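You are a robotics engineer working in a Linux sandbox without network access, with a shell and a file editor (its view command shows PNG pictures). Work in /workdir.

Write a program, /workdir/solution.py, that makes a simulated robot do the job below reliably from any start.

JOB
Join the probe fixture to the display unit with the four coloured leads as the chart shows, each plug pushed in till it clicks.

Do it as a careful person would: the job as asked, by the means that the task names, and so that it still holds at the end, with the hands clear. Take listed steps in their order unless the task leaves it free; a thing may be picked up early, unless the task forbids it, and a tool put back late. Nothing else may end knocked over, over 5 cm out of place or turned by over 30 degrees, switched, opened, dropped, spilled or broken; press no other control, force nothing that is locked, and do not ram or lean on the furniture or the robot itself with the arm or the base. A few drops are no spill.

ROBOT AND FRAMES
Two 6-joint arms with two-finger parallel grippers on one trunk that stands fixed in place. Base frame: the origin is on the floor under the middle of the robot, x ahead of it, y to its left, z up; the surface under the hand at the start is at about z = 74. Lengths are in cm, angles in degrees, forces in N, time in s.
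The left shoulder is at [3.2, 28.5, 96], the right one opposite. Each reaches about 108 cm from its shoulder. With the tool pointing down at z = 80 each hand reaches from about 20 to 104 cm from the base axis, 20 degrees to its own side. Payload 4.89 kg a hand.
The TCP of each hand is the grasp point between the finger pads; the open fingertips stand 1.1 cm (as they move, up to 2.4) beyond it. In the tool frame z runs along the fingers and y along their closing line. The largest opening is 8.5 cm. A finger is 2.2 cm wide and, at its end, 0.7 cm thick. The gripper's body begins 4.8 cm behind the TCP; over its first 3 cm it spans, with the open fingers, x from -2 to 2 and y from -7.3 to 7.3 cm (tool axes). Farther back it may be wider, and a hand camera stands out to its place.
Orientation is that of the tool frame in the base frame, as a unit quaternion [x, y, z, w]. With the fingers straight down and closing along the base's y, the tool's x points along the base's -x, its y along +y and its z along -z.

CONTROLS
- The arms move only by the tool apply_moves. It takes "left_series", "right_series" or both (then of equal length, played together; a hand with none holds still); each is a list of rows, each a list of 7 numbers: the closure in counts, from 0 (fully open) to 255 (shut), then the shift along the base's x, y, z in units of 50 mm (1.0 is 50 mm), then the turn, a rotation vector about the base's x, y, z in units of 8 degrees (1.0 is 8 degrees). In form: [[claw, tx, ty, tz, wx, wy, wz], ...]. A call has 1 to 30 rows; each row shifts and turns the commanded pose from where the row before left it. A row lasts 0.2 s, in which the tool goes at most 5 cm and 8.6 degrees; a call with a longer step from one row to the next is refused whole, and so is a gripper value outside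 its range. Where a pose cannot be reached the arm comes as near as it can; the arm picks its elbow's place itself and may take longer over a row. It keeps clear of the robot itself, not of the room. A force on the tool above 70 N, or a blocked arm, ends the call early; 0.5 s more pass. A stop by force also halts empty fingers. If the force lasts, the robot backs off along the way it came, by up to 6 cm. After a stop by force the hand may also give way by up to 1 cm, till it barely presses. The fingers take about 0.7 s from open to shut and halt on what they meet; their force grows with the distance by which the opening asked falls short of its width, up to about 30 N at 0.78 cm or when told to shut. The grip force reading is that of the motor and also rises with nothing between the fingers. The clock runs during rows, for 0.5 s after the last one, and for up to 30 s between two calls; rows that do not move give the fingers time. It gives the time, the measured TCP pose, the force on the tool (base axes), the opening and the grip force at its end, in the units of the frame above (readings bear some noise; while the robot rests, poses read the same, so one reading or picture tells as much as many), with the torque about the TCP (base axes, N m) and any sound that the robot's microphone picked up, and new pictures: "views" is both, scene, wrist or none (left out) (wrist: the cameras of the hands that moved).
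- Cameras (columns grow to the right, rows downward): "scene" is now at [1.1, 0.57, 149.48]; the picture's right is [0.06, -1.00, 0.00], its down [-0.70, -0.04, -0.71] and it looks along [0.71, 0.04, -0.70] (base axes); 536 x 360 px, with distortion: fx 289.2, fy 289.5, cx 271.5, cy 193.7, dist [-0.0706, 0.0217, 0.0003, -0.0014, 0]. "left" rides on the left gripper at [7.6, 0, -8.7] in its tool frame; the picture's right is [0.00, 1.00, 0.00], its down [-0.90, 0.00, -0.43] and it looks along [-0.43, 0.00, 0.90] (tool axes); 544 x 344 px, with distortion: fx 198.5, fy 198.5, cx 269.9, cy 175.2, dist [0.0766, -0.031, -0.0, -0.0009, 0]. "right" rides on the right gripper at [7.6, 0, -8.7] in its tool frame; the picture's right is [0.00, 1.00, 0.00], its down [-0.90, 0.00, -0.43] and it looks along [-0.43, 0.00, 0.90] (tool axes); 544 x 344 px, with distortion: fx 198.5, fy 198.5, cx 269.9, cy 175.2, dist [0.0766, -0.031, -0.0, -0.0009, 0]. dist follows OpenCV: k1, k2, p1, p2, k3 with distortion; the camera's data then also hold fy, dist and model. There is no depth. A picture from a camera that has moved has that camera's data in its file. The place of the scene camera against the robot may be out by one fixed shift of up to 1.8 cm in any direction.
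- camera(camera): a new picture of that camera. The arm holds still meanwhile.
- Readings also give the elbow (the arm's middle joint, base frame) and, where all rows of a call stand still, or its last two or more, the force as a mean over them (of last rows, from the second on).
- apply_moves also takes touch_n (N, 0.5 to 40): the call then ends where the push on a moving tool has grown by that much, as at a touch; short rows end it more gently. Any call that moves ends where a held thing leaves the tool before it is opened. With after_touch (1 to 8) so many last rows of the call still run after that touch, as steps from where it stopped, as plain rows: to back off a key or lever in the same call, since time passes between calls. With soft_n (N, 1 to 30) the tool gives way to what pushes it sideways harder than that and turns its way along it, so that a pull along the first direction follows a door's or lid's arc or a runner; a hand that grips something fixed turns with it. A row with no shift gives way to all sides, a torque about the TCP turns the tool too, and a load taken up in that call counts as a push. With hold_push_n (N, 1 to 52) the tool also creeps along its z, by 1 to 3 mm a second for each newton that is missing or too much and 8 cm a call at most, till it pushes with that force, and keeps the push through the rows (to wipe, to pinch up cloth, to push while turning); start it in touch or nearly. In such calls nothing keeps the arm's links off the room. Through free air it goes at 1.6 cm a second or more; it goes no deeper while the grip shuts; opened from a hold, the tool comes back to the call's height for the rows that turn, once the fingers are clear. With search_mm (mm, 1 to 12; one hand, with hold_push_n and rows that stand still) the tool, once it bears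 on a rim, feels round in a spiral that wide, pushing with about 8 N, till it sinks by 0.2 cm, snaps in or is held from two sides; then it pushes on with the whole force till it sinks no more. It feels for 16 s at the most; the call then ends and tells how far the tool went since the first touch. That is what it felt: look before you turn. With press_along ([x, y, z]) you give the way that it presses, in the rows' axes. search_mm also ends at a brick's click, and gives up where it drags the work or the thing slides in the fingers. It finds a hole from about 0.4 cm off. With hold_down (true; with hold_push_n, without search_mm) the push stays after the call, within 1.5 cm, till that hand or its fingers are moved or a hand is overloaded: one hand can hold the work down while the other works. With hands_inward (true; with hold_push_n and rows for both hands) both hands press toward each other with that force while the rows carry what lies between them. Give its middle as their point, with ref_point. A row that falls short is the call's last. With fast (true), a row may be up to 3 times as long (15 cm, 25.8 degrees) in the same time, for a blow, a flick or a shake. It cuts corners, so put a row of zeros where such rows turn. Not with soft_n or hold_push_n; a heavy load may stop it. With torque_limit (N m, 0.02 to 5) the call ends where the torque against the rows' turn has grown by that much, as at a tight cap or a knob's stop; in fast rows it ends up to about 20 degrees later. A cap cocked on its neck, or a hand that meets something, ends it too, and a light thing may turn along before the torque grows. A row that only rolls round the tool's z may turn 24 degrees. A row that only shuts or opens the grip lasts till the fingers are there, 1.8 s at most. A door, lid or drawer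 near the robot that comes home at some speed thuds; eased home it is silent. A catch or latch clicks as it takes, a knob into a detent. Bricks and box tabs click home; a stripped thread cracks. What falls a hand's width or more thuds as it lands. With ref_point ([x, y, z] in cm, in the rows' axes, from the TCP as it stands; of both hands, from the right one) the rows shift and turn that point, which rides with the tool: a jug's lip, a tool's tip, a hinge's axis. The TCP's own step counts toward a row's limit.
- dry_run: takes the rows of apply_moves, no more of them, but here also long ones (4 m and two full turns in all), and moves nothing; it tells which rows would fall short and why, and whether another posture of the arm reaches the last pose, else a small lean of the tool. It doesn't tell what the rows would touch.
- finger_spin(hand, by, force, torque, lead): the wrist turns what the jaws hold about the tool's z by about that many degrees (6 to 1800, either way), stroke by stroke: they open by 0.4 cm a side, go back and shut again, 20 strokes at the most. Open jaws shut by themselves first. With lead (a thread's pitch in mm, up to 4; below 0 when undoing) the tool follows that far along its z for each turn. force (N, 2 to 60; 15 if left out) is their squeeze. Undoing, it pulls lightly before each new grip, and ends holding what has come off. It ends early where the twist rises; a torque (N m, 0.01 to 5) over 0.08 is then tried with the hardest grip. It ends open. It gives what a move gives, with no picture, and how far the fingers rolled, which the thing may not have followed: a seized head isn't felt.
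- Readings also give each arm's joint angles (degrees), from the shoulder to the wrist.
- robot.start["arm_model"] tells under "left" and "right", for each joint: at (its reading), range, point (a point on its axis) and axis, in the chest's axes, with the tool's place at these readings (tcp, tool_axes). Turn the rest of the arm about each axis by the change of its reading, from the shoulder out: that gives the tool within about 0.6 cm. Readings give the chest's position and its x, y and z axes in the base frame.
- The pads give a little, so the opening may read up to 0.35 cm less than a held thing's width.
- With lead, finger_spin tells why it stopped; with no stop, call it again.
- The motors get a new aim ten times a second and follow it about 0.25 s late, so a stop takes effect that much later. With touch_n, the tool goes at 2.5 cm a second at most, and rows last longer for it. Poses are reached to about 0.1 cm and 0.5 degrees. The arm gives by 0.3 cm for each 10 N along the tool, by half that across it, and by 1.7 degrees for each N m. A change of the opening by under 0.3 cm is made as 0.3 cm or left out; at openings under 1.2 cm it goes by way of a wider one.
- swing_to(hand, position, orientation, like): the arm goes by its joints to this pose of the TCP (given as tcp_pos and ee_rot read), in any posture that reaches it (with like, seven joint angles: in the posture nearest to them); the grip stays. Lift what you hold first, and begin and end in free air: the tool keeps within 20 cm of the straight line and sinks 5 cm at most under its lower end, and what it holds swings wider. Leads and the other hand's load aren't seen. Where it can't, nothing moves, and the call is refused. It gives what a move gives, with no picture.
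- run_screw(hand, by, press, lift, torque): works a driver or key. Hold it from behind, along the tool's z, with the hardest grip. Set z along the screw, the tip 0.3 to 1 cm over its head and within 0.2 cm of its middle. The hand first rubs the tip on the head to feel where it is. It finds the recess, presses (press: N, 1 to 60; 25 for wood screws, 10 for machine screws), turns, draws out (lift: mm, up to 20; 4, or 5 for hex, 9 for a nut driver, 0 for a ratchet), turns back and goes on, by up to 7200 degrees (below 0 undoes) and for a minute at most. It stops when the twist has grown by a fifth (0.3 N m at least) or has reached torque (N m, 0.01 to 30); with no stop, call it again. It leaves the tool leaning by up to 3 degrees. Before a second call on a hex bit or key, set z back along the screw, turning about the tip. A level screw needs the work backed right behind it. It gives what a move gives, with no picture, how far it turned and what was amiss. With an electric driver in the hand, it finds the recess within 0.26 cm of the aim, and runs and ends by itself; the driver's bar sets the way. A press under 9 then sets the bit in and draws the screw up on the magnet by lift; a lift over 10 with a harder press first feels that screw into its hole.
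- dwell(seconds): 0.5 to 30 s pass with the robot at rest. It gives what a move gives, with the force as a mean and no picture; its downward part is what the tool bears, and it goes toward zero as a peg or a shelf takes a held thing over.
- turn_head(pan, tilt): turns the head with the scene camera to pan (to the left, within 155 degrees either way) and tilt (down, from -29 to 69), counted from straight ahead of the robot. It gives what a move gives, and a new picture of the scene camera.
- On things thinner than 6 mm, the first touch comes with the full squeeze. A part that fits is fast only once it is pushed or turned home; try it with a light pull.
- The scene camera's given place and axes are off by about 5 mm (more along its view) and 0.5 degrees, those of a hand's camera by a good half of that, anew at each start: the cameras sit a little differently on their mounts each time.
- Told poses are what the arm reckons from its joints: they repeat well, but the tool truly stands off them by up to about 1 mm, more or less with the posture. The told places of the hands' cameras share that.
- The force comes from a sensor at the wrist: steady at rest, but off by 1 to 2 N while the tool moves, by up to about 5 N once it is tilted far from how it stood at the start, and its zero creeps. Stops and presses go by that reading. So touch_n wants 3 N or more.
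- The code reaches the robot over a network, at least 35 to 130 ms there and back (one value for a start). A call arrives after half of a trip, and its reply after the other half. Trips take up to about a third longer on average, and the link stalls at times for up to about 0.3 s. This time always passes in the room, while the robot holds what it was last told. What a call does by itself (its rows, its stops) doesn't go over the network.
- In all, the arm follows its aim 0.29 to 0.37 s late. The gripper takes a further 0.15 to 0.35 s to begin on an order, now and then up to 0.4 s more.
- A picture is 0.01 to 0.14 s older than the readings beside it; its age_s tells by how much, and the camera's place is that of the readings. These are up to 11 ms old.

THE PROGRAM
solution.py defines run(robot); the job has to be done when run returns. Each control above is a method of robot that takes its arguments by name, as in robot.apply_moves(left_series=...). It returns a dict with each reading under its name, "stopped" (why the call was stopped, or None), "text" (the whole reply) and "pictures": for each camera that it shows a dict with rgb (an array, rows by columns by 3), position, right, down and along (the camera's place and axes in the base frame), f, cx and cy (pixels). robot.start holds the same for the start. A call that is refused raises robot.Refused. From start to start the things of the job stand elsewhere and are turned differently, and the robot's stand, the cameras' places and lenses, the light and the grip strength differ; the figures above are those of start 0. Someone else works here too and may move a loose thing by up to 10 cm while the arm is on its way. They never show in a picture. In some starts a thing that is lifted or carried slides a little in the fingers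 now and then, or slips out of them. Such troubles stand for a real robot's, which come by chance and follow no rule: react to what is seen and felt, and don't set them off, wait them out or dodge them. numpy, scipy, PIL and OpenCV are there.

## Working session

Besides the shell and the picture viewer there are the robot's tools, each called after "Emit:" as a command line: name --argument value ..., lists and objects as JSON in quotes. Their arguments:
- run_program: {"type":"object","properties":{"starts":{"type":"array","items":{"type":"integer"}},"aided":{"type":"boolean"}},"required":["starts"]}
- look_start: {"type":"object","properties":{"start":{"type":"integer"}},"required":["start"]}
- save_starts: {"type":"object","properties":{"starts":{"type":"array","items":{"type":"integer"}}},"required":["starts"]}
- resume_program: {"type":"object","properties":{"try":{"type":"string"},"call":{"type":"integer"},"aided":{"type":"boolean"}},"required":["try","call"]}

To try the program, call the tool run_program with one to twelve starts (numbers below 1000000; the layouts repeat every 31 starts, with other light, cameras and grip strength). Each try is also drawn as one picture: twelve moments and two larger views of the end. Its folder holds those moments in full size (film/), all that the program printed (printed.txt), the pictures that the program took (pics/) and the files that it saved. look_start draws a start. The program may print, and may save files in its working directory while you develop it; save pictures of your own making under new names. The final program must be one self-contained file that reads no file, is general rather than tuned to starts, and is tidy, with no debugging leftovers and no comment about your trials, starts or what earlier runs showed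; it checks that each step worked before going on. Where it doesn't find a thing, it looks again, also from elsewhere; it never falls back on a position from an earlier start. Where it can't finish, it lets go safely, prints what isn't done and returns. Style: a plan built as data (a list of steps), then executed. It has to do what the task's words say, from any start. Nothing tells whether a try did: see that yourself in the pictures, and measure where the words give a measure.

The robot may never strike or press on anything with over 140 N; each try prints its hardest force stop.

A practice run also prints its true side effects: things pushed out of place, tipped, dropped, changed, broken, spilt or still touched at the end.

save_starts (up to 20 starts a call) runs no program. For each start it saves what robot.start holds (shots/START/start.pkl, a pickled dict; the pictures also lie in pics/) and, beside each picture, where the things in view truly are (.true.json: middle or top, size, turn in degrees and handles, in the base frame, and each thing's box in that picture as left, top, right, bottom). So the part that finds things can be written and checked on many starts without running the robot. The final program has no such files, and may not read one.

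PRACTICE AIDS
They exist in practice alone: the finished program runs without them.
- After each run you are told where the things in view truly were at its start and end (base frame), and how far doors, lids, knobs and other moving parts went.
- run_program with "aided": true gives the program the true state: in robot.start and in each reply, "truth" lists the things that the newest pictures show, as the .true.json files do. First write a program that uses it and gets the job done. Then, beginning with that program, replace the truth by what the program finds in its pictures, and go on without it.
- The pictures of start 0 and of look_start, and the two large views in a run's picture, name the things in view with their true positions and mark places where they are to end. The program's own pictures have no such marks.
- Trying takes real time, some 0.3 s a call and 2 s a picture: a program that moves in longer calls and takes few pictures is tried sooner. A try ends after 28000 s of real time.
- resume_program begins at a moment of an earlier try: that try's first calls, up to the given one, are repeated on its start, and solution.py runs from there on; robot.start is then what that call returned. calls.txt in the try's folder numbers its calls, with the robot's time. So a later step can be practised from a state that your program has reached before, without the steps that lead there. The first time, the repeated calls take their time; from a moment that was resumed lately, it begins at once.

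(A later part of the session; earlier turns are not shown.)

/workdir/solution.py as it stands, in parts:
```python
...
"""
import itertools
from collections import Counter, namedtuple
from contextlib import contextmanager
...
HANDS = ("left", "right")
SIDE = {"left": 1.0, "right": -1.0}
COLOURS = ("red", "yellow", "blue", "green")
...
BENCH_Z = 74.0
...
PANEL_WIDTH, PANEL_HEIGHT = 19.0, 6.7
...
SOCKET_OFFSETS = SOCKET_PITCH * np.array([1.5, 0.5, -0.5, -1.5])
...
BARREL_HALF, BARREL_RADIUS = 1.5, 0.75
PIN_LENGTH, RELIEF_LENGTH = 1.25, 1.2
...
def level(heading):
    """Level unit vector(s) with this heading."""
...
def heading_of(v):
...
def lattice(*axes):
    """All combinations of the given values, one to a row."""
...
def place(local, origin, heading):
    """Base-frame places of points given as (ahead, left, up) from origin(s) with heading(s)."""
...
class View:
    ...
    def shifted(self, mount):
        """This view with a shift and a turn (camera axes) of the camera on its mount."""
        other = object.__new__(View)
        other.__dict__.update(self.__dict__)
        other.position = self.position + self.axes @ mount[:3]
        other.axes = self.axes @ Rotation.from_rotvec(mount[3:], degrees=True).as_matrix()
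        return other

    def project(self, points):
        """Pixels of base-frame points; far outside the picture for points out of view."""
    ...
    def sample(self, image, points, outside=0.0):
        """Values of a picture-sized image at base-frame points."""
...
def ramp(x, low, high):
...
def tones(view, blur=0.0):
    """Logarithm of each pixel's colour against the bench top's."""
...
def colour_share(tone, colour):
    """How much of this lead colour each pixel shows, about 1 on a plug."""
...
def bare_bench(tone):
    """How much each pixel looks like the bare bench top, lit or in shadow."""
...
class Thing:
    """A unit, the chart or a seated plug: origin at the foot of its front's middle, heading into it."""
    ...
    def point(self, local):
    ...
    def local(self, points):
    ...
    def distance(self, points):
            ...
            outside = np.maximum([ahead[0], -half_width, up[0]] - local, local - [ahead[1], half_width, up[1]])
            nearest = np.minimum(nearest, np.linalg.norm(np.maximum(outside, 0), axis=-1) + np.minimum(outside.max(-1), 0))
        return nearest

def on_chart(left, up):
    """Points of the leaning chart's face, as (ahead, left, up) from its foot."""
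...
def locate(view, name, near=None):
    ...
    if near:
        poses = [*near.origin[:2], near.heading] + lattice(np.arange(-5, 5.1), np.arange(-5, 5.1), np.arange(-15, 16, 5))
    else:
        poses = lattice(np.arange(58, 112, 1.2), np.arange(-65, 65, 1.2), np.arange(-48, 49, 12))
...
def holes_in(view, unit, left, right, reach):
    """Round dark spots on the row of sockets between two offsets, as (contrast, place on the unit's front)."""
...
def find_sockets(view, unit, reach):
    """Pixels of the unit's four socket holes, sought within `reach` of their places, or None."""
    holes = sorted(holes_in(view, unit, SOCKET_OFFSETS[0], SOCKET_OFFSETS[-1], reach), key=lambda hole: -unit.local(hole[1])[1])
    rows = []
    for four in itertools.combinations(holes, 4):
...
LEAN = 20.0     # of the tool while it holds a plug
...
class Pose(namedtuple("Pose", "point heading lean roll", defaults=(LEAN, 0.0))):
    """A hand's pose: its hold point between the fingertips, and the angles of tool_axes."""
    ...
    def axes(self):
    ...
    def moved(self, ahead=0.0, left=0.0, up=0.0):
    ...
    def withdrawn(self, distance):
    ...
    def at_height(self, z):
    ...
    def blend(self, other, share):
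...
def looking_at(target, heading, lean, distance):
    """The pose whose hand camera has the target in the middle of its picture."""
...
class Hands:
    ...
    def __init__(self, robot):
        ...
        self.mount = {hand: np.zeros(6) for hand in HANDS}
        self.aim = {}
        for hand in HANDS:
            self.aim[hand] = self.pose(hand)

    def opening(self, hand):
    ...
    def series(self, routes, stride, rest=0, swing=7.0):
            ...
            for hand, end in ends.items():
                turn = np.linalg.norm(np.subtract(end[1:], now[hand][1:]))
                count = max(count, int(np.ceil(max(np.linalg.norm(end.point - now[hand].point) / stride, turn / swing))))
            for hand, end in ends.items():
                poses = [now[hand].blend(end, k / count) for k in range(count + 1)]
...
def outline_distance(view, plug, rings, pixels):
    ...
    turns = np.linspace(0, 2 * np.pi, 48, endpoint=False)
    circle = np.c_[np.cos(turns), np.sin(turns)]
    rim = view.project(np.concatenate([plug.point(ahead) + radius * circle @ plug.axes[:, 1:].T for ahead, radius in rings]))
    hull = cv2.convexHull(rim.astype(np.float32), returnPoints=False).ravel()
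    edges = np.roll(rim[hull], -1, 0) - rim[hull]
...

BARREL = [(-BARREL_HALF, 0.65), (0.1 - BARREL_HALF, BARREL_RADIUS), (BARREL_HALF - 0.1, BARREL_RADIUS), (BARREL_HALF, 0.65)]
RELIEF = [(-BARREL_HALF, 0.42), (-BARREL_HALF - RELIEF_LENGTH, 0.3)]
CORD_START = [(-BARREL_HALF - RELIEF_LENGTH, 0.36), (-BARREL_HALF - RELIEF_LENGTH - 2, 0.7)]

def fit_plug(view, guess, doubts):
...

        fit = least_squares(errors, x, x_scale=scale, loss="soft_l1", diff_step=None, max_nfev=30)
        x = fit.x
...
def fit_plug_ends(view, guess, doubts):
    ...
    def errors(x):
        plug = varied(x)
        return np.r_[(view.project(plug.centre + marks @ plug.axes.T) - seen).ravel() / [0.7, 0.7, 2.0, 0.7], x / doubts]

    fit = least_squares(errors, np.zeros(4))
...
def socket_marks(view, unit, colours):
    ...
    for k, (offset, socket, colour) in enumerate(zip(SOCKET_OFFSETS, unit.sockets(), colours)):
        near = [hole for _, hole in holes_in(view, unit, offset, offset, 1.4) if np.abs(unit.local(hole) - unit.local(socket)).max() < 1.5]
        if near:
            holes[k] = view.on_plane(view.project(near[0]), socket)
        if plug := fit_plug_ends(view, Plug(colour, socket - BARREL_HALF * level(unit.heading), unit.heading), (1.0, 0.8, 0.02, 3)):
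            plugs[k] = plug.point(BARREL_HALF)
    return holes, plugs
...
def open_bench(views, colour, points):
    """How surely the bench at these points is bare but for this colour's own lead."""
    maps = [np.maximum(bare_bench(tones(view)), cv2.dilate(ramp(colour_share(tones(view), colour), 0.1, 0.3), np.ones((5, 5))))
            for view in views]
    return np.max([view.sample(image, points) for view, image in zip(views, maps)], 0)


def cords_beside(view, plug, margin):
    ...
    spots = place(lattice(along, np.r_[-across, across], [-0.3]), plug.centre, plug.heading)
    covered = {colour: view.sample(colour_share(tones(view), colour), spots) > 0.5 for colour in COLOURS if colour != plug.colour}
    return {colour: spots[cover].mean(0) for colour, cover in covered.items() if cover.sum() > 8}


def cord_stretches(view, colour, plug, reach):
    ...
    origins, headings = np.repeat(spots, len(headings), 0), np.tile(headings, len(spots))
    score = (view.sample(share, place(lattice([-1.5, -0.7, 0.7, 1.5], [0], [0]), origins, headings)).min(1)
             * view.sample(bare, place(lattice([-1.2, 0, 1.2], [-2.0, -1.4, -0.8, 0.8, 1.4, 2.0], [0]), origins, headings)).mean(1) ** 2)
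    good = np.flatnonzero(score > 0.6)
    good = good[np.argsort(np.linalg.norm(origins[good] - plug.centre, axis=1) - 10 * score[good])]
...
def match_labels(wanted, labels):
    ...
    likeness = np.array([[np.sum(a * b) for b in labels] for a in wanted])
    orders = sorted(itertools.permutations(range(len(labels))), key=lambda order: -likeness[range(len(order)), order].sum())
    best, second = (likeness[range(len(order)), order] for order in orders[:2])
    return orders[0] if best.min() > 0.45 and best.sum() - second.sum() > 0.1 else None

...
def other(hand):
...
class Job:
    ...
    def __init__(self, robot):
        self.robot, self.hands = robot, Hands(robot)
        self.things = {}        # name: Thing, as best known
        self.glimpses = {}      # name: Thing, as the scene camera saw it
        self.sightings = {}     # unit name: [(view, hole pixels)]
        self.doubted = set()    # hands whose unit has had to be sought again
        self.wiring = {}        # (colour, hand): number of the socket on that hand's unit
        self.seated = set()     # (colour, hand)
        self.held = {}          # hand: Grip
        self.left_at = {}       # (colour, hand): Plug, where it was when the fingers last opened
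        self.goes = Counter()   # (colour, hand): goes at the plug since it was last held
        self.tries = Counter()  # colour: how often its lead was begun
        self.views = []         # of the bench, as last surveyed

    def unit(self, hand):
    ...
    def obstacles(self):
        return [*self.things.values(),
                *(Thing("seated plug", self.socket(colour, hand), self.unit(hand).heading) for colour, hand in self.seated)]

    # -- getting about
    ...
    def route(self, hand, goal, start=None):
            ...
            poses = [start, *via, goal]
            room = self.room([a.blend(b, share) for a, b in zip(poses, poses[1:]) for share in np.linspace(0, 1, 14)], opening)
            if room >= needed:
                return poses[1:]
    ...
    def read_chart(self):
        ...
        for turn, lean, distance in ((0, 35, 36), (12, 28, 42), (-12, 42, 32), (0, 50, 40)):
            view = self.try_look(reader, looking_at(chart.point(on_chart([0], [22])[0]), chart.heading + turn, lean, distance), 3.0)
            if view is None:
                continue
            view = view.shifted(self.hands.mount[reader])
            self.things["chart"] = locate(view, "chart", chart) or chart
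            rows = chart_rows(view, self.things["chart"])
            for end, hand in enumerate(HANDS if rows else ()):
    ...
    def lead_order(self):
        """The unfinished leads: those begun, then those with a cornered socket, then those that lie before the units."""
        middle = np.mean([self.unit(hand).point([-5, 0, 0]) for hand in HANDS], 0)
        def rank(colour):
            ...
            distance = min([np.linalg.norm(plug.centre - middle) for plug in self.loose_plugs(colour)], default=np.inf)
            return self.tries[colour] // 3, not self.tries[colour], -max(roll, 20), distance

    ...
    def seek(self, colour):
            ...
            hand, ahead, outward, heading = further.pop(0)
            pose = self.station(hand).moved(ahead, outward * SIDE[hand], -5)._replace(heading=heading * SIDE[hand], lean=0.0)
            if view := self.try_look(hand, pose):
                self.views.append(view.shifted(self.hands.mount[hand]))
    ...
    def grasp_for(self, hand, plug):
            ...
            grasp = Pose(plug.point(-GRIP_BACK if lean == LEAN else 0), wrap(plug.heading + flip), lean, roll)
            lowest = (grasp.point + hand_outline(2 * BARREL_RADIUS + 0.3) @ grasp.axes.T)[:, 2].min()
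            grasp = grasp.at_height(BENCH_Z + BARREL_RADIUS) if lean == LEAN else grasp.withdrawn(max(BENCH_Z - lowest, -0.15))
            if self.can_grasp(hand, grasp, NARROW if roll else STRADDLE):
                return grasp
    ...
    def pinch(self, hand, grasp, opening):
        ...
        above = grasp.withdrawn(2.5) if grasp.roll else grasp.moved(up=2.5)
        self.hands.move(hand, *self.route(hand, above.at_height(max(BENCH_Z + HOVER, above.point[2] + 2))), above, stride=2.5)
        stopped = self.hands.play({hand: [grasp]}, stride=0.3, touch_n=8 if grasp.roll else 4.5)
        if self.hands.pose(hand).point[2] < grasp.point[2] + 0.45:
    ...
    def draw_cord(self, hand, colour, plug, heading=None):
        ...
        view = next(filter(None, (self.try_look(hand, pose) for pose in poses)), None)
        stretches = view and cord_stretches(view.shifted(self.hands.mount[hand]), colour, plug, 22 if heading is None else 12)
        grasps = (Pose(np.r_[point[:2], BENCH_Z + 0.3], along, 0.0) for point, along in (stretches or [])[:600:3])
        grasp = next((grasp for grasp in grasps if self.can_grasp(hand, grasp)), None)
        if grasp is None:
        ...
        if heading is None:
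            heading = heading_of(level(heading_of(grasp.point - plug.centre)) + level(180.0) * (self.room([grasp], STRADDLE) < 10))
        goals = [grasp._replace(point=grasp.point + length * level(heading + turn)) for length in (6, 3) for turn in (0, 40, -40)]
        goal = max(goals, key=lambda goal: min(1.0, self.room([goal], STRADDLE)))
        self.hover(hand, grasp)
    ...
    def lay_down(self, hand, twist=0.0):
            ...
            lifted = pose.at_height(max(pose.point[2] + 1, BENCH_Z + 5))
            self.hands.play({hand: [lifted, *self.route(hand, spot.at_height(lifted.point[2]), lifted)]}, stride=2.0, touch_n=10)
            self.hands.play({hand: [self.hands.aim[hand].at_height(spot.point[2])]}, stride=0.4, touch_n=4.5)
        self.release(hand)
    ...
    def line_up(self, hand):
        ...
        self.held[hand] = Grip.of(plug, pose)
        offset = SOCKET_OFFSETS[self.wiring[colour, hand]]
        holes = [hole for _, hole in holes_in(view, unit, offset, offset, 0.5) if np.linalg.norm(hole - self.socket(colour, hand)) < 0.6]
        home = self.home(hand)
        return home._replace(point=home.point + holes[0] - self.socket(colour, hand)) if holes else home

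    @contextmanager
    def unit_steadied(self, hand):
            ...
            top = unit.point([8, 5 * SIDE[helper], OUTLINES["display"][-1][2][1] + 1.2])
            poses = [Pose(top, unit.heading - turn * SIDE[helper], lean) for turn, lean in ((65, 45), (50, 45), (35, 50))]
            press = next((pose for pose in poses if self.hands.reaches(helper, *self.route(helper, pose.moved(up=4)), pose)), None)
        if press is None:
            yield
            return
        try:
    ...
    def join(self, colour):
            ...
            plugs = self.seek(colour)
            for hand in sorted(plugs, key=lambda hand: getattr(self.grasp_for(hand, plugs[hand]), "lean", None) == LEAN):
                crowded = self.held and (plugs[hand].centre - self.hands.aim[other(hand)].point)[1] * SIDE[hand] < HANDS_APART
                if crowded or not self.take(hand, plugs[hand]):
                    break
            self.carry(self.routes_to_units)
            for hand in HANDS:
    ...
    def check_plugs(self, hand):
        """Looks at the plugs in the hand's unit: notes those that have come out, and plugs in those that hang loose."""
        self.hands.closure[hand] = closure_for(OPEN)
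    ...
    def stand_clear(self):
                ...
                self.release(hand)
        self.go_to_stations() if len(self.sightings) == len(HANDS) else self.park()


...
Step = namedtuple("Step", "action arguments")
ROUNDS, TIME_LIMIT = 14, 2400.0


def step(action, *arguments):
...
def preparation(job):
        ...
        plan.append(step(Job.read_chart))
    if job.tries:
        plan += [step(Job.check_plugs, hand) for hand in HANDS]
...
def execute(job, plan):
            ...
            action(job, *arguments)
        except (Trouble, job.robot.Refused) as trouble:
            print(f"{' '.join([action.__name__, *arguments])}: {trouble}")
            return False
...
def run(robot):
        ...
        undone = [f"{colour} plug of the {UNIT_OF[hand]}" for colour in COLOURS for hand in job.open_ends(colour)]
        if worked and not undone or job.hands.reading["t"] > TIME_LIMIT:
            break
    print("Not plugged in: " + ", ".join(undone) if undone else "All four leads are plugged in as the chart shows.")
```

```bash
cd /workdir && cp solution.py dev/stripped.py && cat > dev/tidy.py <<'EOF'
s = open('/workdir/dev/stripped.py').read()
def rep(a, b):
    global s
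    assert s.count(a) == 1, (s.count(a), a)
    s = s.replace(a, b)

rep('''            nearest = np.minimum(nearest, np.linalg.norm(np.maximum(outside, 0), axis=-1) + np.minimum(outside.max(-1), 0))
''', '''            to_box = np.linalg.norm(np.maximum(outside, 0), axis=-1) + np.minimum(outside.max(-1), 0)
            nearest = np.minimum(nearest, to_box)
''')
rep('''        poses = [*near.origin[:2], near.heading] + lattice(np.arange(-5, 5.1), np.arange(-5, 5.1), np.arange(-15, 16, 5))
''', '''        shifts = np.arange(-5, 5.1)
        poses = [*near.origin[:2], near.heading] + lattice(shifts, shifts, np.arange(-15, 16, 5))
''')
rep('''    holes = sorted(holes_in(view, unit, SOCKET_OFFSETS[0], SOCKET_OFFSETS[-1], reach), key=lambda hole: -unit.local(hole[1])[1])
''', '''    holes = holes_in(view, unit, SOCKET_OFFSETS[0], SOCKET_OFFSETS[-1], reach)
    holes.sort(key=lambda hole: -unit.local(hole[1])[1])
''')
rep('''                turn = np.linalg.norm(np.subtract(end[1:], now[hand][1:]))
                count = max(count, int(np.ceil(max(np.linalg.norm(end.point - now[hand].point) / stride, turn / swing))))
''', '''                shift = np.linalg.norm(end.point - now[hand].point)
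                turn = np.linalg.norm(np.subtract(end[1:], now[hand][1:]))
                count = max(count, int(np.ceil(max(shift / stride, turn / swing))))
''')
rep('''    circle = np.c_[np.cos(turns), np.sin(turns)]
    rim = view.project(np.concatenate([plug.point(ahead) + radius * circle @ plug.axes[:, 1:].T for ahead, radius in rings]))
''', '''    circle = np.c_[np.cos(turns), np.sin(turns)] @ plug.axes[:, 1:].T
    rim = view.project(np.concatenate([plug.point(ahead) + radius * circle for ahead, radius in rings]))
''')
rep('''BARREL = [(-BARREL_HALF, 0.65), (0.1 - BARREL_HALF, BARREL_RADIUS), (BARREL_HALF - 0.1, BARREL_RADIUS), (BARREL_HALF, 0.65)]
''', '''BARREL = [(-BARREL_HALF, 0.65), (0.1 - BARREL_HALF, BARREL_RADIUS),
          (BARREL_HALF - 0.1, BARREL_RADIUS), (BARREL_HALF, 0.65)]
''')
rep('''        return np.r_[(view.project(plug.centre + marks @ plug.axes.T) - seen).ravel() / [0.7, 0.7, 2.0, 0.7], x / doubts]
''', '''        misses = view.project(plug.centre + marks @ plug.axes.T) - seen
        return np.r_[misses.ravel() / [0.7, 0.7, 2.0, 0.7], x / doubts]
''')
rep('''        near = [hole for _, hole in holes_in(view, unit, offset, offset, 1.4) if np.abs(unit.local(hole) - unit.local(socket)).max() < 1.5]
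''', '''        near = [hole for _, hole in holes_in(view, unit, offset, offset, 1.4)
                if np.abs(unit.local(hole) - unit.local(socket)).max() < 1.5]
''')
rep('''        if plug := fit_plug_ends(view, Plug(colour, socket - BARREL_HALF * level(unit.heading), unit.heading), (1.0, 0.8, 0.02, 3)):
''', '''        seated = Plug(colour, socket - BARREL_HALF * level(unit.heading), unit.heading)
        if plug := fit_plug_ends(view, seated, (1.0, 0.8, 0.02, 3)):
''')
rep('''    maps = [np.maximum(bare_bench(tones(view)), cv2.dilate(ramp(colour_share(tones(view), colour), 0.1, 0.3), np.ones((5, 5))))
            for view in views]
    return np.max([view.sample(image, points) for view, image in zip(views, maps)], 0)
''', '''    seen = []
    for view in views:
        tone = tones(view)
        own_lead = cv2.dilate(ramp(colour_share(tone, colour), 0.1, 0.3), np.ones((5, 5)))
        seen.append(view.sample(np.maximum(bare_bench(tone), own_lead), points))
    return np.max(seen, 0)
''')
rep('''    covered = {colour: view.sample(colour_share(tones(view), colour), spots) > 0.5 for colour in COLOURS if colour != plug.colour}
''', '''    covered = {colour: view.sample(colour_share(tones(view), colour), spots) > 0.5
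               for colour in COLOURS if colour != plug.colour}
''')
rep('''    score = (view.sample(share, place(lattice([-1.5, -0.7, 0.7, 1.5], [0], [0]), origins, headings)).min(1)
             * view.sample(bare, place(lattice([-1.2, 0, 1.2], [-2.0, -1.4, -0.8, 0.8, 1.4, 2.0], [0]), origins, headings)).mean(1) ** 2)
''', '''    on_cord = place(lattice([-1.5, -0.7, 0.7, 1.5], [0], [0]), origins, headings)
    beside = place(lattice([-1.2, 0, 1.2], [-2.0, -1.4, -0.8, 0.8, 1.4, 2.0], [0]), origins, headings)
    score = view.sample(share, on_cord).min(1) * view.sample(bare, beside).mean(1) ** 2
''')
rep('''    orders = sorted(itertools.permutations(range(len(labels))), key=lambda order: -likeness[range(len(order)), order].sum())
''', '''    orders = sorted(itertools.permutations(range(len(labels))),
                    key=lambda order: -likeness[range(len(order)), order].sum())
''')
rep('''        return [*self.things.values(),
                *(Thing("seated plug", self.socket(colour, hand), self.unit(hand).heading) for colour, hand in self.seated)]
''', '''        plugs = [Thing("seated plug", self.socket(colour, hand), self.unit(hand).heading)
                 for colour, hand in self.seated]
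        return [*self.things.values(), *plugs]
''')
rep('''            room = self.room([a.blend(b, share) for a, b in zip(poses, poses[1:]) for share in np.linspace(0, 1, 14)], opening)
''', '''            passed = [a.blend(b, share) for a, b in zip(poses, poses[1:]) for share in np.linspace(0, 1, 14)]
            room = self.room(passed, opening)
''')
rep('''            view = self.try_look(reader, looking_at(chart.point(on_chart([0], [22])[0]), chart.heading + turn, lean, distance), 3.0)
''', '''            pose = looking_at(chart.point(on_chart([0], [22])[0]), chart.heading + turn, lean, distance)
            view = self.try_look(reader, pose, 3.0)
''')
rep('''"""The unfinished leads: those begun, then those with a cornered socket, then those that lie before the units."""''',
    '''"""The unfinished leads: those begun, then those with a cornered socket, then those nearest the units."""''')
rep('''            pose = self.station(hand).moved(ahead, outward * SIDE[hand], -5)._replace(heading=heading * SIDE[hand], lean=0.0)
''', '''            pose = Pose(self.station(hand).moved(ahead, outward * SIDE[hand], -5).point, heading * SIDE[hand], 0.0)
''')
rep('''            lowest = (grasp.point + hand_outline(2 * BARREL_RADIUS + 0.3) @ grasp.axes.T)[:, 2].min()
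            grasp = grasp.at_height(BENCH_Z + BARREL_RADIUS) if lean == LEAN else grasp.withdrawn(max(BENCH_Z - lowest, -0.15))
''', '''            if lean == LEAN:
                grasp = grasp.at_height(BENCH_Z + BARREL_RADIUS)
            else:
                lowest = (grasp.point + hand_outline(2 * BARREL_RADIUS + 0.3) @ grasp.axes.T)[:, 2].min()
                grasp = grasp.withdrawn(max(BENCH_Z - lowest, -0.15))
''')
rep('''        self.hands.move(hand, *self.route(hand, above.at_height(max(BENCH_Z + HOVER, above.point[2] + 2))), above, stride=2.5)
        stopped = self.hands.play(''', '''        high = above.at_height(max(BENCH_Z + HOVER, above.point[2] + 2))
        self.hands.move(hand, *self.route(hand, high), above, stride=2.5)
        self.hands.play(''')
rep('''        stretches = view and cord_stretches(view.shifted(self.hands.mount[hand]), colour, plug, 22 if heading is None else 12)
        grasps = (Pose(np.r_[point[:2], BENCH_Z + 0.3], along, 0.0) for point, along in (stretches or [])[:600:3])
''', '''        if view is None:
            return
        stretches = cord_stretches(view.shifted(self.hands.mount[hand]), colour, plug, 22 if heading is None else 12)
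        grasps = (Pose(np.r_[point[:2], BENCH_Z + 0.3], along, 0.0) for point, along in stretches[:600:3])
''')
rep('''            heading = heading_of(level(heading_of(grasp.point - plug.centre)) + level(180.0) * (self.room([grasp], STRADDLE) < 10))
        goals = [grasp._replace(point=grasp.point + length * level(heading + turn)) for length in (6, 3) for turn in (0, 40, -40)]
''', '''            near_things = self.room([grasp], STRADDLE) < 10
            heading = heading_of(level(heading_of(grasp.point - plug.centre)) + near_things * level(180.0))
        goals = [grasp._replace(point=grasp.point + length * level(heading + turn))
                 for length in (6, 3) for turn in (0, 40, -40)]
''')
rep('''            self.hands.play({hand: [lifted, *self.route(hand, spot.at_height(lifted.point[2]), lifted)]}, stride=2.0, touch_n=10)
''', '''            way = self.route(hand, spot.at_height(lifted.point[2]), lifted)
            self.hands.play({hand: [lifted, *way]}, stride=2.0, touch_n=10)
''')
rep('''        offset = SOCKET_OFFSETS[self.wiring[colour, hand]]
        holes = [hole for _, hole in holes_in(view, unit, offset, offset, 0.5) if np.linalg.norm(hole - self.socket(colour, hand)) < 0.6]
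        home = self.home(hand)
        return home._replace(point=home.point + holes[0] - self.socket(colour, hand)) if holes else home
''', '''        offset, socket, home = SOCKET_OFFSETS[self.wiring[colour, hand]], self.socket(colour, hand), self.home(hand)
        holes = [hole for _, hole in holes_in(view, unit, offset, offset, 0.5) if np.linalg.norm(hole - socket) < 0.6]
        return home._replace(point=home.point + holes[0] - socket) if holes else home
''')
rep('''            poses = [Pose(top, unit.heading - turn * SIDE[helper], lean) for turn, lean in ((65, 45), (50, 45), (35, 50))]
            press = next((pose for pose in poses if self.hands.reaches(helper, *self.route(helper, pose.moved(up=4)), pose)), None)
''', '''            poses = [Pose(top, unit.heading - turn * SIDE[helper], lean)
                     for turn, lean in ((65, 45), (50, 45), (35, 50))]
            press = next((pose for pose in poses
                          if self.hands.reaches(helper, *self.route(helper, pose.moved(up=4)), pose)), None)
''')
rep('''            for hand in sorted(plugs, key=lambda hand: getattr(self.grasp_for(hand, plugs[hand]), "lean", None) == LEAN):
                crowded = self.held and (plugs[hand].centre - self.hands.aim[other(hand)].point)[1] * SIDE[hand] < HANDS_APART
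                if crowded or not self.take(hand, plugs[hand]):
                    break
''', '''            grasps = {hand: self.grasp_for(hand, plug) for hand, plug in plugs.items()}
            awkward_first = sorted(plugs, key=lambda hand: grasps[hand] is not None and grasps[hand].lean == LEAN)
            for hand in awkward_first:
                gap = (plugs[hand].centre - self.hands.aim[other(hand)].point)[1] * SIDE[hand]
                if (self.held and gap < HANDS_APART) or not self.take(hand, plugs[hand]):
                    break
''')
rep('''        self.things = {}        # name: Thing, as best known
        self.glimpses = {}      # name: Thing, as the scene camera saw it
        self.sightings = {}     # unit name: [(view, hole pixels)]
        self.doubted = set()    # hands whose unit has had to be sought again
        self.wiring = {}        # (colour, hand): number of the socket on that hand's unit
        self.seated = set()     # (colour, hand)
        self.held = {}          # hand: Grip
        self.left_at = {}       # (colour, hand): Plug, where it was when the fingers last opened
        self.goes = Counter()   # (colour, hand): goes at the plug since it was last held
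        self.tries = Counter()  # colour: how often its lead was begun
        self.views = []         # of the bench, as last surveyed
''', '''        self.things = {}        # name: Thing, as best known
        self.glimpses = {}      # name: Thing, as the scene camera saw it
        self.sightings = {}     # unit name: [(view, hole pixels)]
        self.doubted = set()    # hands whose unit has had to be sought again
        self.wiring = {}        # (colour, hand): number of the socket on that hand's unit
        self.seated = set()     # (colour, hand)
        self.held = {}          # hand: Grip
        self.left_at = {}       # (colour, hand): Plug, where it was when the fingers last opened
        self.goes = Counter()   # (colour, hand): goes at the plug since it was last held
        self.begun = Counter()  # colour: how often its lead was begun
        self.views = []         # of the bench, as last surveyed
''')
s = s.replace('self.tries[', 'self.begun[').replace('job.tries', 'job.begun')
rep('''        self.go_to_stations() if len(self.sightings) == len(HANDS) else self.park()
''', '''        if len(self.sightings) == len(HANDS):
            self.go_to_stations()
        else:
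            self.park()
''')
rep('''"""Looks at the plugs in the hand's unit: notes those that have come out, and plugs in those that hang loose."""''',
    '''"""Looks at the plugs in the hand's unit: reopens those that are out, and plugs in those that hang loose."""''')
rep('''        except (Trouble, job.robot.Refused) as trouble:
''', '''        except (Trouble, job.robot.Refused, *UNREADABLE) as trouble:
''')
rep('''ROUNDS, TIME_LIMIT = 14, 2400.0
''', '''ROUNDS, TIME_LIMIT = 14, 2400.0
UNREADABLE = (ValueError, LookupError, ArithmeticError, cv2.error)      # what a picture that makes no sense raises
''')
rep('''        if worked and not undone or job.hands.reading["t"] > TIME_LIMIT:
            break
    print("Not plugged in: " + ", ".join(undone) if undone else "All four leads are plugged in as the chart shows.")
''', '''        if (worked and not undone) or job.hands.reading["t"] > TIME_LIMIT:
            break
    if undone:
        print("Not plugged in: " + ", ".join(undone))
    elif worked:
        print("All four leads are plugged in as the chart shows.")
    else:
        print("All plugs have clicked, but the last look at them is not done.")
''')
rep(''', diff_step=None, max_nfev=30''', ''', max_nfev=30''')
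rep('''        other = object.__new__(View)
        other.__dict__.update(self.__dict__)
        other.position = self.position + self.axes @ mount[:3]
        other.axes = self.axes @ Rotation.from_rotvec(mount[3:], degrees=True).as_matrix()
        return other
''', '''        view = copy.copy(self)
        view.position = self.position + self.axes @ mount[:3]
        view.axes = self.axes @ Rotation.from_rotvec(mount[3:], degrees=True).as_matrix()
        return view
''')
rep('import itertools\n', 'import copy\nimport itertools\n')
rep('''        self.aim = {}
        for hand in HANDS:
            self.aim[hand] = self.pose(hand)
''', '''        self.aim = {}           # hand: the Pose last asked of it
        for hand in HANDS:
            self.aim[hand] = self.pose(hand)
''')
open('/workdir/solution.py', 'w').write(s)
EOF
python dev/tidy.py && python -m py_compile solution.py && awk 'length>120{print FNR": "$0}' solution.py
cat > dev/lint.py <<'EOF'
import ast, sys, builtins, collections
src = open('/workdir/solution.py').read(); tree = ast.parse(src)
loads = collections.Counter(n.id for n in ast.walk(tree) if isinstance(n, ast.Name) and isinstance(n.ctx, ast.Load))
attrs = collections.Counter(n.attr for n in ast.walk(tree) if isinstance(n, ast.Attribute) and isinstance(n.ctx, ast.Load))
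top = set()
for n in tree.body:
    if isinstance(n, (ast.FunctionDef, ast.ClassDef)): top.add(n.name)
    elif isinstance(n, ast.Assign): top |= {x.id for t in n.targets for x in ast.walk(t) if isinstance(x, ast.Name)}
    elif isinstance(n, (ast.Import, ast.ImportFrom)): top |= {a.asname or a.name for a in n.names}
print('unused top', [t for t in top if not loads[t]])
for c in tree.body:
    if isinstance(c, ast.ClassDef):
        for f in c.body:
            if isinstance(f, ast.FunctionDef) and not attrs[f.name] and not f.name.startswith('__'): print('unused method', c.name, f.name)
def funcs(t):
    for n in t.body:
        if isinstance(n, ast.FunctionDef): yield n
        elif isinstance(n, ast.ClassDef): yield from funcs(n)
for f in funcs(tree):
    st = {n.id for n in ast.walk(f) if isinstance(n, ast.Name) and isinstance(n.ctx, ast.Store)} | {a.arg for n in ast.walk(f) if isinstance(n, ast.arguments) for a in n.args + n.kwonlyargs + ([n.vararg] if n.vararg else []) + ([n.kwarg] if n.kwarg else [])} | {n.name for n in ast.walk(f) if isinstance(n, (ast.FunctionDef, ast.ExceptHandler)) and n is not f and n.name}
    ld = {n.id for n in ast.walk(f) if isinstance(n, ast.Name) and isinstance(n.ctx, ast.Load)}
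    un = st - ld - {'_', 'self'}; und = ld - st - top - set(dir(builtins))
    sh = st & top
    if un or und or sh: print(f.name, 'unused', un, 'undefined', und, 'shadows', sh)
EOF
python dev/lint.py
```

```text
unused top ['linear_sum_assignment', 'PANEL_WIDTH', 'run', 'PIN_LENGTH']
unused method Hands force
offset_from unused set() undefined set() shadows {'other'}
holes_in unused set() undefined set() shadows {'step'}
blend unused set() undefined set() shadows {'other'}
bench_margin unused set() undefined set() shadows {'step'}
spot_plugs unused set() undefined set() shadows {'step'}
apart unused set() undefined set() shadows {'other'}
fit_plug_ends unused set() undefined set() shadows {'step'}
chart_rows unused set() undefined set() shadows {'step'}
```

```bash
cd /workdir && python - <<'EOF'
import re
t = open('dev/tidy.py').read()
t = t.replace("open('/workdir/solution.py', 'w').write(s)\n", r'''rep('from scipy.optimize import least_squares, linear_sum_assignment', 'from scipy.optimize import least_squares')
rep('PANEL_WIDTH, PANEL_HEIGHT = 19.0, 6.7', 'PANEL_HEIGHT = 6.7')
rep('PIN_LENGTH, RELIEF_LENGTH = 1.25, 1.2', 'RELIEF_LENGTH = 1.2')
rep("""    def force(self, hand):
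        return np.array(self.reading[hand + "_wrist_force"], float)

""", "")
s = s.replace('other(hand)', 'partner(hand)')
rep("""Step = namedtuple("Step", "action arguments")
""", """Step = namedtuple("Step", "action arguments", defaults=[()])
""")
rep("""def step(action, *arguments):
    return Step(action, arguments)


""", "")
import re
s = re.sub(r'step\((Job\.\w+), (\w+)\)', r'Step(\1, [\2])', s)
s = re.sub(r'step\((Job\.\w+)\)', r'Step(\1)', s)
rep("""    return [Step(Job.join, [colour]) for colour in job.lead_order()] + [Step(Job.check_plugs, [hand]) for hand in HANDS]
""", """    plan = [Step(Job.join, [colour]) for colour in job.lead_order()]
    return plan + [Step(Job.check_plugs, [hand]) for hand in HANDS]
""")
open('/workdir/solution.py', 'w').write(s)
''')
open('dev/tidy.py','w').write(t)
EOF
python dev/tidy.py && python -m py_compile solution.py && awk 'length>120{print FNR": "$0}' solution.py; python dev/lint.py; tail -62 solution.py
```

```text
unused top ['run']
        """Lets go of whatever is held and draws both hands back from the work."""
        self.let_go()
        for hand in HANDS:
            self.hands.aim[hand] = self.hands.pose(hand)
            if self.hands.aim[hand].point[2] < BENCH_Z + HOVER - 1:
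                self.release(hand)
        if len(self.sightings) == len(HANDS):
            self.go_to_stations()
        else:
            self.park()


# ---------------------------------------------------------------- the plan

Step = namedtuple("Step", "action arguments", defaults=[()])
ROUNDS, TIME_LIMIT = 14, 2400.0
UNREADABLE = (ValueError, LookupError, ArithmeticError, cv2.error)      # what a picture that makes no sense raises


def preparation(job):
    """Steps that find out what is not known yet."""
    plan = [Step(Job.find_things)]
    plan += [Step(Job.measure_unit, [hand]) for hand in HANDS if UNIT_OF[hand] not in job.sightings]
    if len(job.wiring) < len(HANDS) * len(COLOURS):
        plan.append(Step(Job.read_chart))
    if job.begun:
        plan += [Step(Job.check_plugs, [hand]) for hand in HANDS]
    return plan + [Step(Job.survey)]


def wiring(job):
    """Steps that join the unfinished leads and check every plug."""
    plan = [Step(Job.join, [colour]) for colour in job.lead_order()]
    return plan + [Step(Job.check_plugs, [hand]) for hand in HANDS]


def execute(job, plan):
    """Carries out the steps in turn, up to the first that fails; returns whether all of them worked."""
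    for action, arguments in plan:
        try:
            action(job, *arguments)
        except (Trouble, job.robot.Refused, *UNREADABLE) as trouble:
            print(f"{' '.join([action.__name__, *arguments])}: {trouble}")
            return False
    return True


def run(robot):
    job = Job(robot)
    for _ in range(ROUNDS):
        worked = execute(job, preparation(job)) and execute(job, wiring(job))
        if not execute(job, [Step(Job.stand_clear)]):
            execute(job, [Step(Job.stand_clear)])
        undone = [f"{colour} plug of the {UNIT_OF[hand]}" for colour in COLOURS for hand in job.open_ends(colour)]
        if (worked and not undone) or job.hands.reading["t"] > TIME_LIMIT:
            break
    if undone:
        print("Not plugged in: " + ", ".join(undone))
    elif worked:
        print("All four leads are plugged in as the chart shows.")
    else:
        print("All plugs have clicked, but the last look at them is not done.")
```

Emit:
run_program --starts '[34,43,45]'

```text
start 34: the program ran to its end; ended at 484 s after 283 calls; force stops 0; side effects: none; picture: runs/018_start34/film.png
truly, at the start (base frame, cm): red lead middle [77.1, 18.3, 74.3]; red plug middle [77.2, 47.8, 74.7], turned 0.0 degrees; red plug middle [77.0, -11.3, 74.7], turned 0.0 degrees; yellow lead middle [63.8, 23.8, 74.3]; yellow plug middle [64.2, 53.2, 74.7], turned 0.0 degrees; yellow plug middle [66.0, -4.7, 74.8], turned -149.0 degrees; blue lead middle [74.8, 4.9, 74.3]; blue plug middle [73.8, 34.4, 74.7], turned -177.0 degrees; blue plug middle [76.5, -24.7, 74.7], turned 3.0 degrees; green lead middle [62.8, 1.8, 74.4]; green plug middle [61.8, 30.5, 74.7], turned -18.0 degrees; green plug middle [66.4, -27.4, 74.7], turned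 -174.0 degrees
truly, at the end (base frame, cm): red lead middle [66.2, 6.6, 75.6]; red plug middle [77.8, 24.6, 78.0], turned -65.0 degrees; red plug middle [80.6, -0.3, 78.0], turned -91.0 degrees; yellow lead middle [65.2, 9.0, 75.9]; yellow plug middle [79.6, 20.4, 78.0], turned -41.0 degrees; yellow plug middle [80.6, 4.3, 78.0], turned -92.0 degrees; blue lead middle [67.3, 3.2, 75.6]; blue plug middle [81.4, 16.2, 78.0], turned 112.0 degrees; blue plug middle [80.7, -9.5, 78.0], turned 93.0 degrees; green lead middle [67.2, 0.2, 75.7]; green plug middle [83.2, 11.9, 78.0], turned -65.0 degrees; green plug middle [80.7, -4.9, 78.0], turned -91.0 degrees; display unit middle [88.6, -2.5, 83.2], turned -89.0 degrees
All four leads are plugged in as the chart shows.

start 43: the program ran to its end; ended at 462 s after 269 calls; force stops 0; side effects: none; picture: runs/018_start43/film.png
truly, at the start (base frame, cm): red lead middle [78.2, 21.2, 74.3]; red plug middle [73.4, 50.4, 74.7], turned 9.0 degrees; red plug middle [82.8, -7.9, 74.7], turned -173.0 degrees; yellow lead middle [60.5, 6.7, 74.3]; yellow plug middle [62.1, 36.2, 74.7], turned -2.0 degrees; yellow plug middle [59.2, -22.8, 74.7], turned -3.0 degrees; blue lead middle [76.1, 1.0, 74.4]; blue plug middle [78.8, 30.4, 74.7], turned 178.0 degrees; blue plug middle [74.2, -28.5, 74.7], turned -4.0 degrees; green lead middle [68.5, 9.7, 74.3]; green plug middle [69.2, 39.3, 74.7], turned 178.0 degrees; green plug middle [67.8, -19.8, 74.7], turned -1.0 degrees
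truly, at the end (base frame, cm): red lead middle [75.9, 11.1, 75.5]; red plug middle [91.9, 26.8, 78.0], turned 92.0 degrees; red plug middle [85.6, -0.3, 78.0], turned 93.0 degrees; yellow lead middle [74.2, 14.7, 75.7]; yellow plug middle [92.2, 22.2, 78.0], turned 44.0 degrees; yellow plug middle [85.6, 4.3, 78.0], turned 95.0 degrees; blue lead middle [75.3, 4.5, 75.8]; blue plug middle [92.5, 17.6, 78.0], turned 92.0 degrees; blue plug middle [85.8, -9.5, 78.0], turned 93.0 degrees; green lead middle [74.3, 4.8, 75.8]; green plug middle [92.8, 13.0, 78.0], turned -83.0 degrees; green plug middle [85.7, -4.9, 78.0], turned -97.0 degrees; display unit middle [93.6, -2.5, 83.2], turned -89.0 degrees
All four leads are plugged in as the chart shows.

start 45: the program ran to its end; ended at 479 s after 280 calls; force stops 0; side effects: none; picture: runs/018_start45/film.png
truly, at the start (base frame, cm): red lead middle [73.6, 15.8, 74.3]; red plug middle [78.7, 44.8, 74.7], turned -16.0 degrees; red plug middle [71.5, -13.6, 74.7], turned 177.0 degrees; yellow lead middle [65.0, 6.6, 74.3]; yellow plug middle [62.7, 36.0, 74.7], turned 5.0 degrees; yellow plug middle [67.6, -22.8, 74.7], turned 5.0 degrees; blue lead middle [81.7, 15.7, 74.3]; blue plug middle [81.8, 45.2, 74.7], turned -180.0 degrees; blue plug middle [82.3, -13.9, 74.7], turned 0.0 degrees; green lead middle [71.5, 25.7, 74.3]; green plug middle [76.0, 54.8, 74.7], turned 171.0 degrees; green plug middle [67.2, -3.6, 74.7], turned -6.0 degrees
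truly, at the end (base frame, cm): red lead middle [70.8, 15.4, 75.7]; red plug middle [84.3, 31.9, 78.0], turned -68.0 degrees; red plug middle [85.6, 4.7, 78.0], turned -91.0 degrees; yellow lead middle [70.7, 17.0, 76.0]; yellow plug middle [85.9, 27.5, 78.0], turned 110.0 degrees; yellow plug middle [85.6, 9.4, 78.0], turned 92.0 degrees; blue lead middle [72.7, 9.3, 75.6]; blue plug middle [87.6, 23.3, 78.0], turned 109.0 degrees; blue plug middle [85.7, -4.5, 78.0], turned 93.0 degrees; green lead middle [72.7, 11.6, 75.8]; green plug middle [89.2, 19.0, 78.0], turned -54.0 degrees; green plug middle [85.6, 0.1, 78.0], turned 119.0 degrees; display unit middle [93.6, 2.5, 83.2], turned -90.0 degrees
All four leads are plugged in as the chart shows.
```

View /workdir/runs/018_start34/film.png

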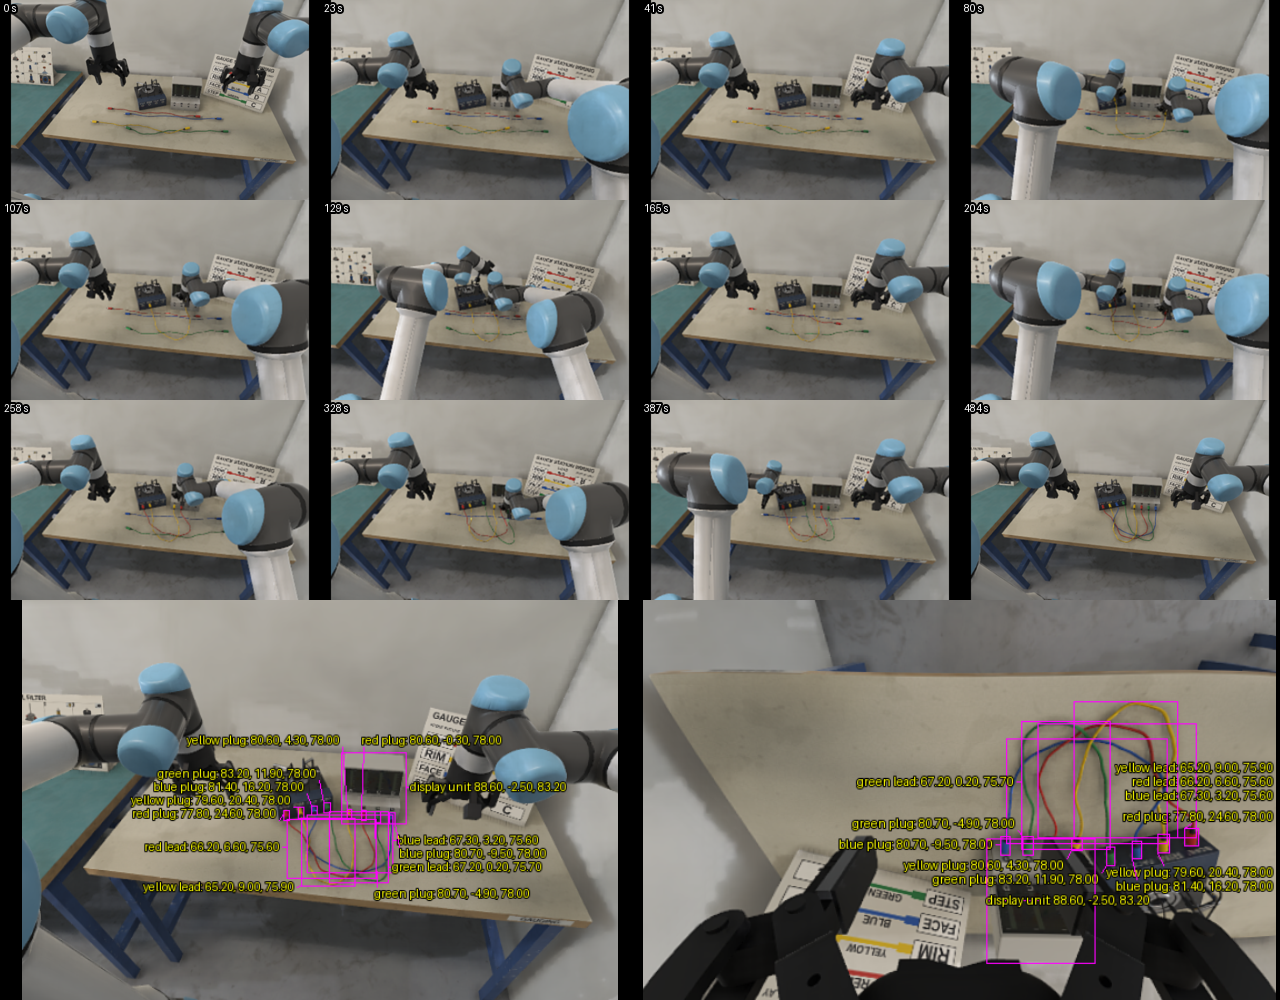

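```bash
cd /workdir && ls runs/018_start34 runs/018_start34/film && cat runs/018_start34/printed.txt && grep -c . runs/018_start34/calls.txt && tail -5 runs/018_start34/calls.txt | cut -c1-300
```

```text
runs/018_start34:
calls.txt
film
film.png
pics
printed.txt
solution.py

runs/018_start34/film:
00_0s.png
01_23s.png
02_41s.png
03_80s.png
04_107s.png
05_129s.png
06_165s.png
07_204s.png
08_258s.png
09_328s.png
10_387s.png
11_484s.png
All four leads are plugged in as the chart shows.
283
279 477.0 s apply_moves
280 480.1 s apply_moves
281 480.2 s camera
282 482.6 s apply_moves
283 483.5 s apply_moves
```

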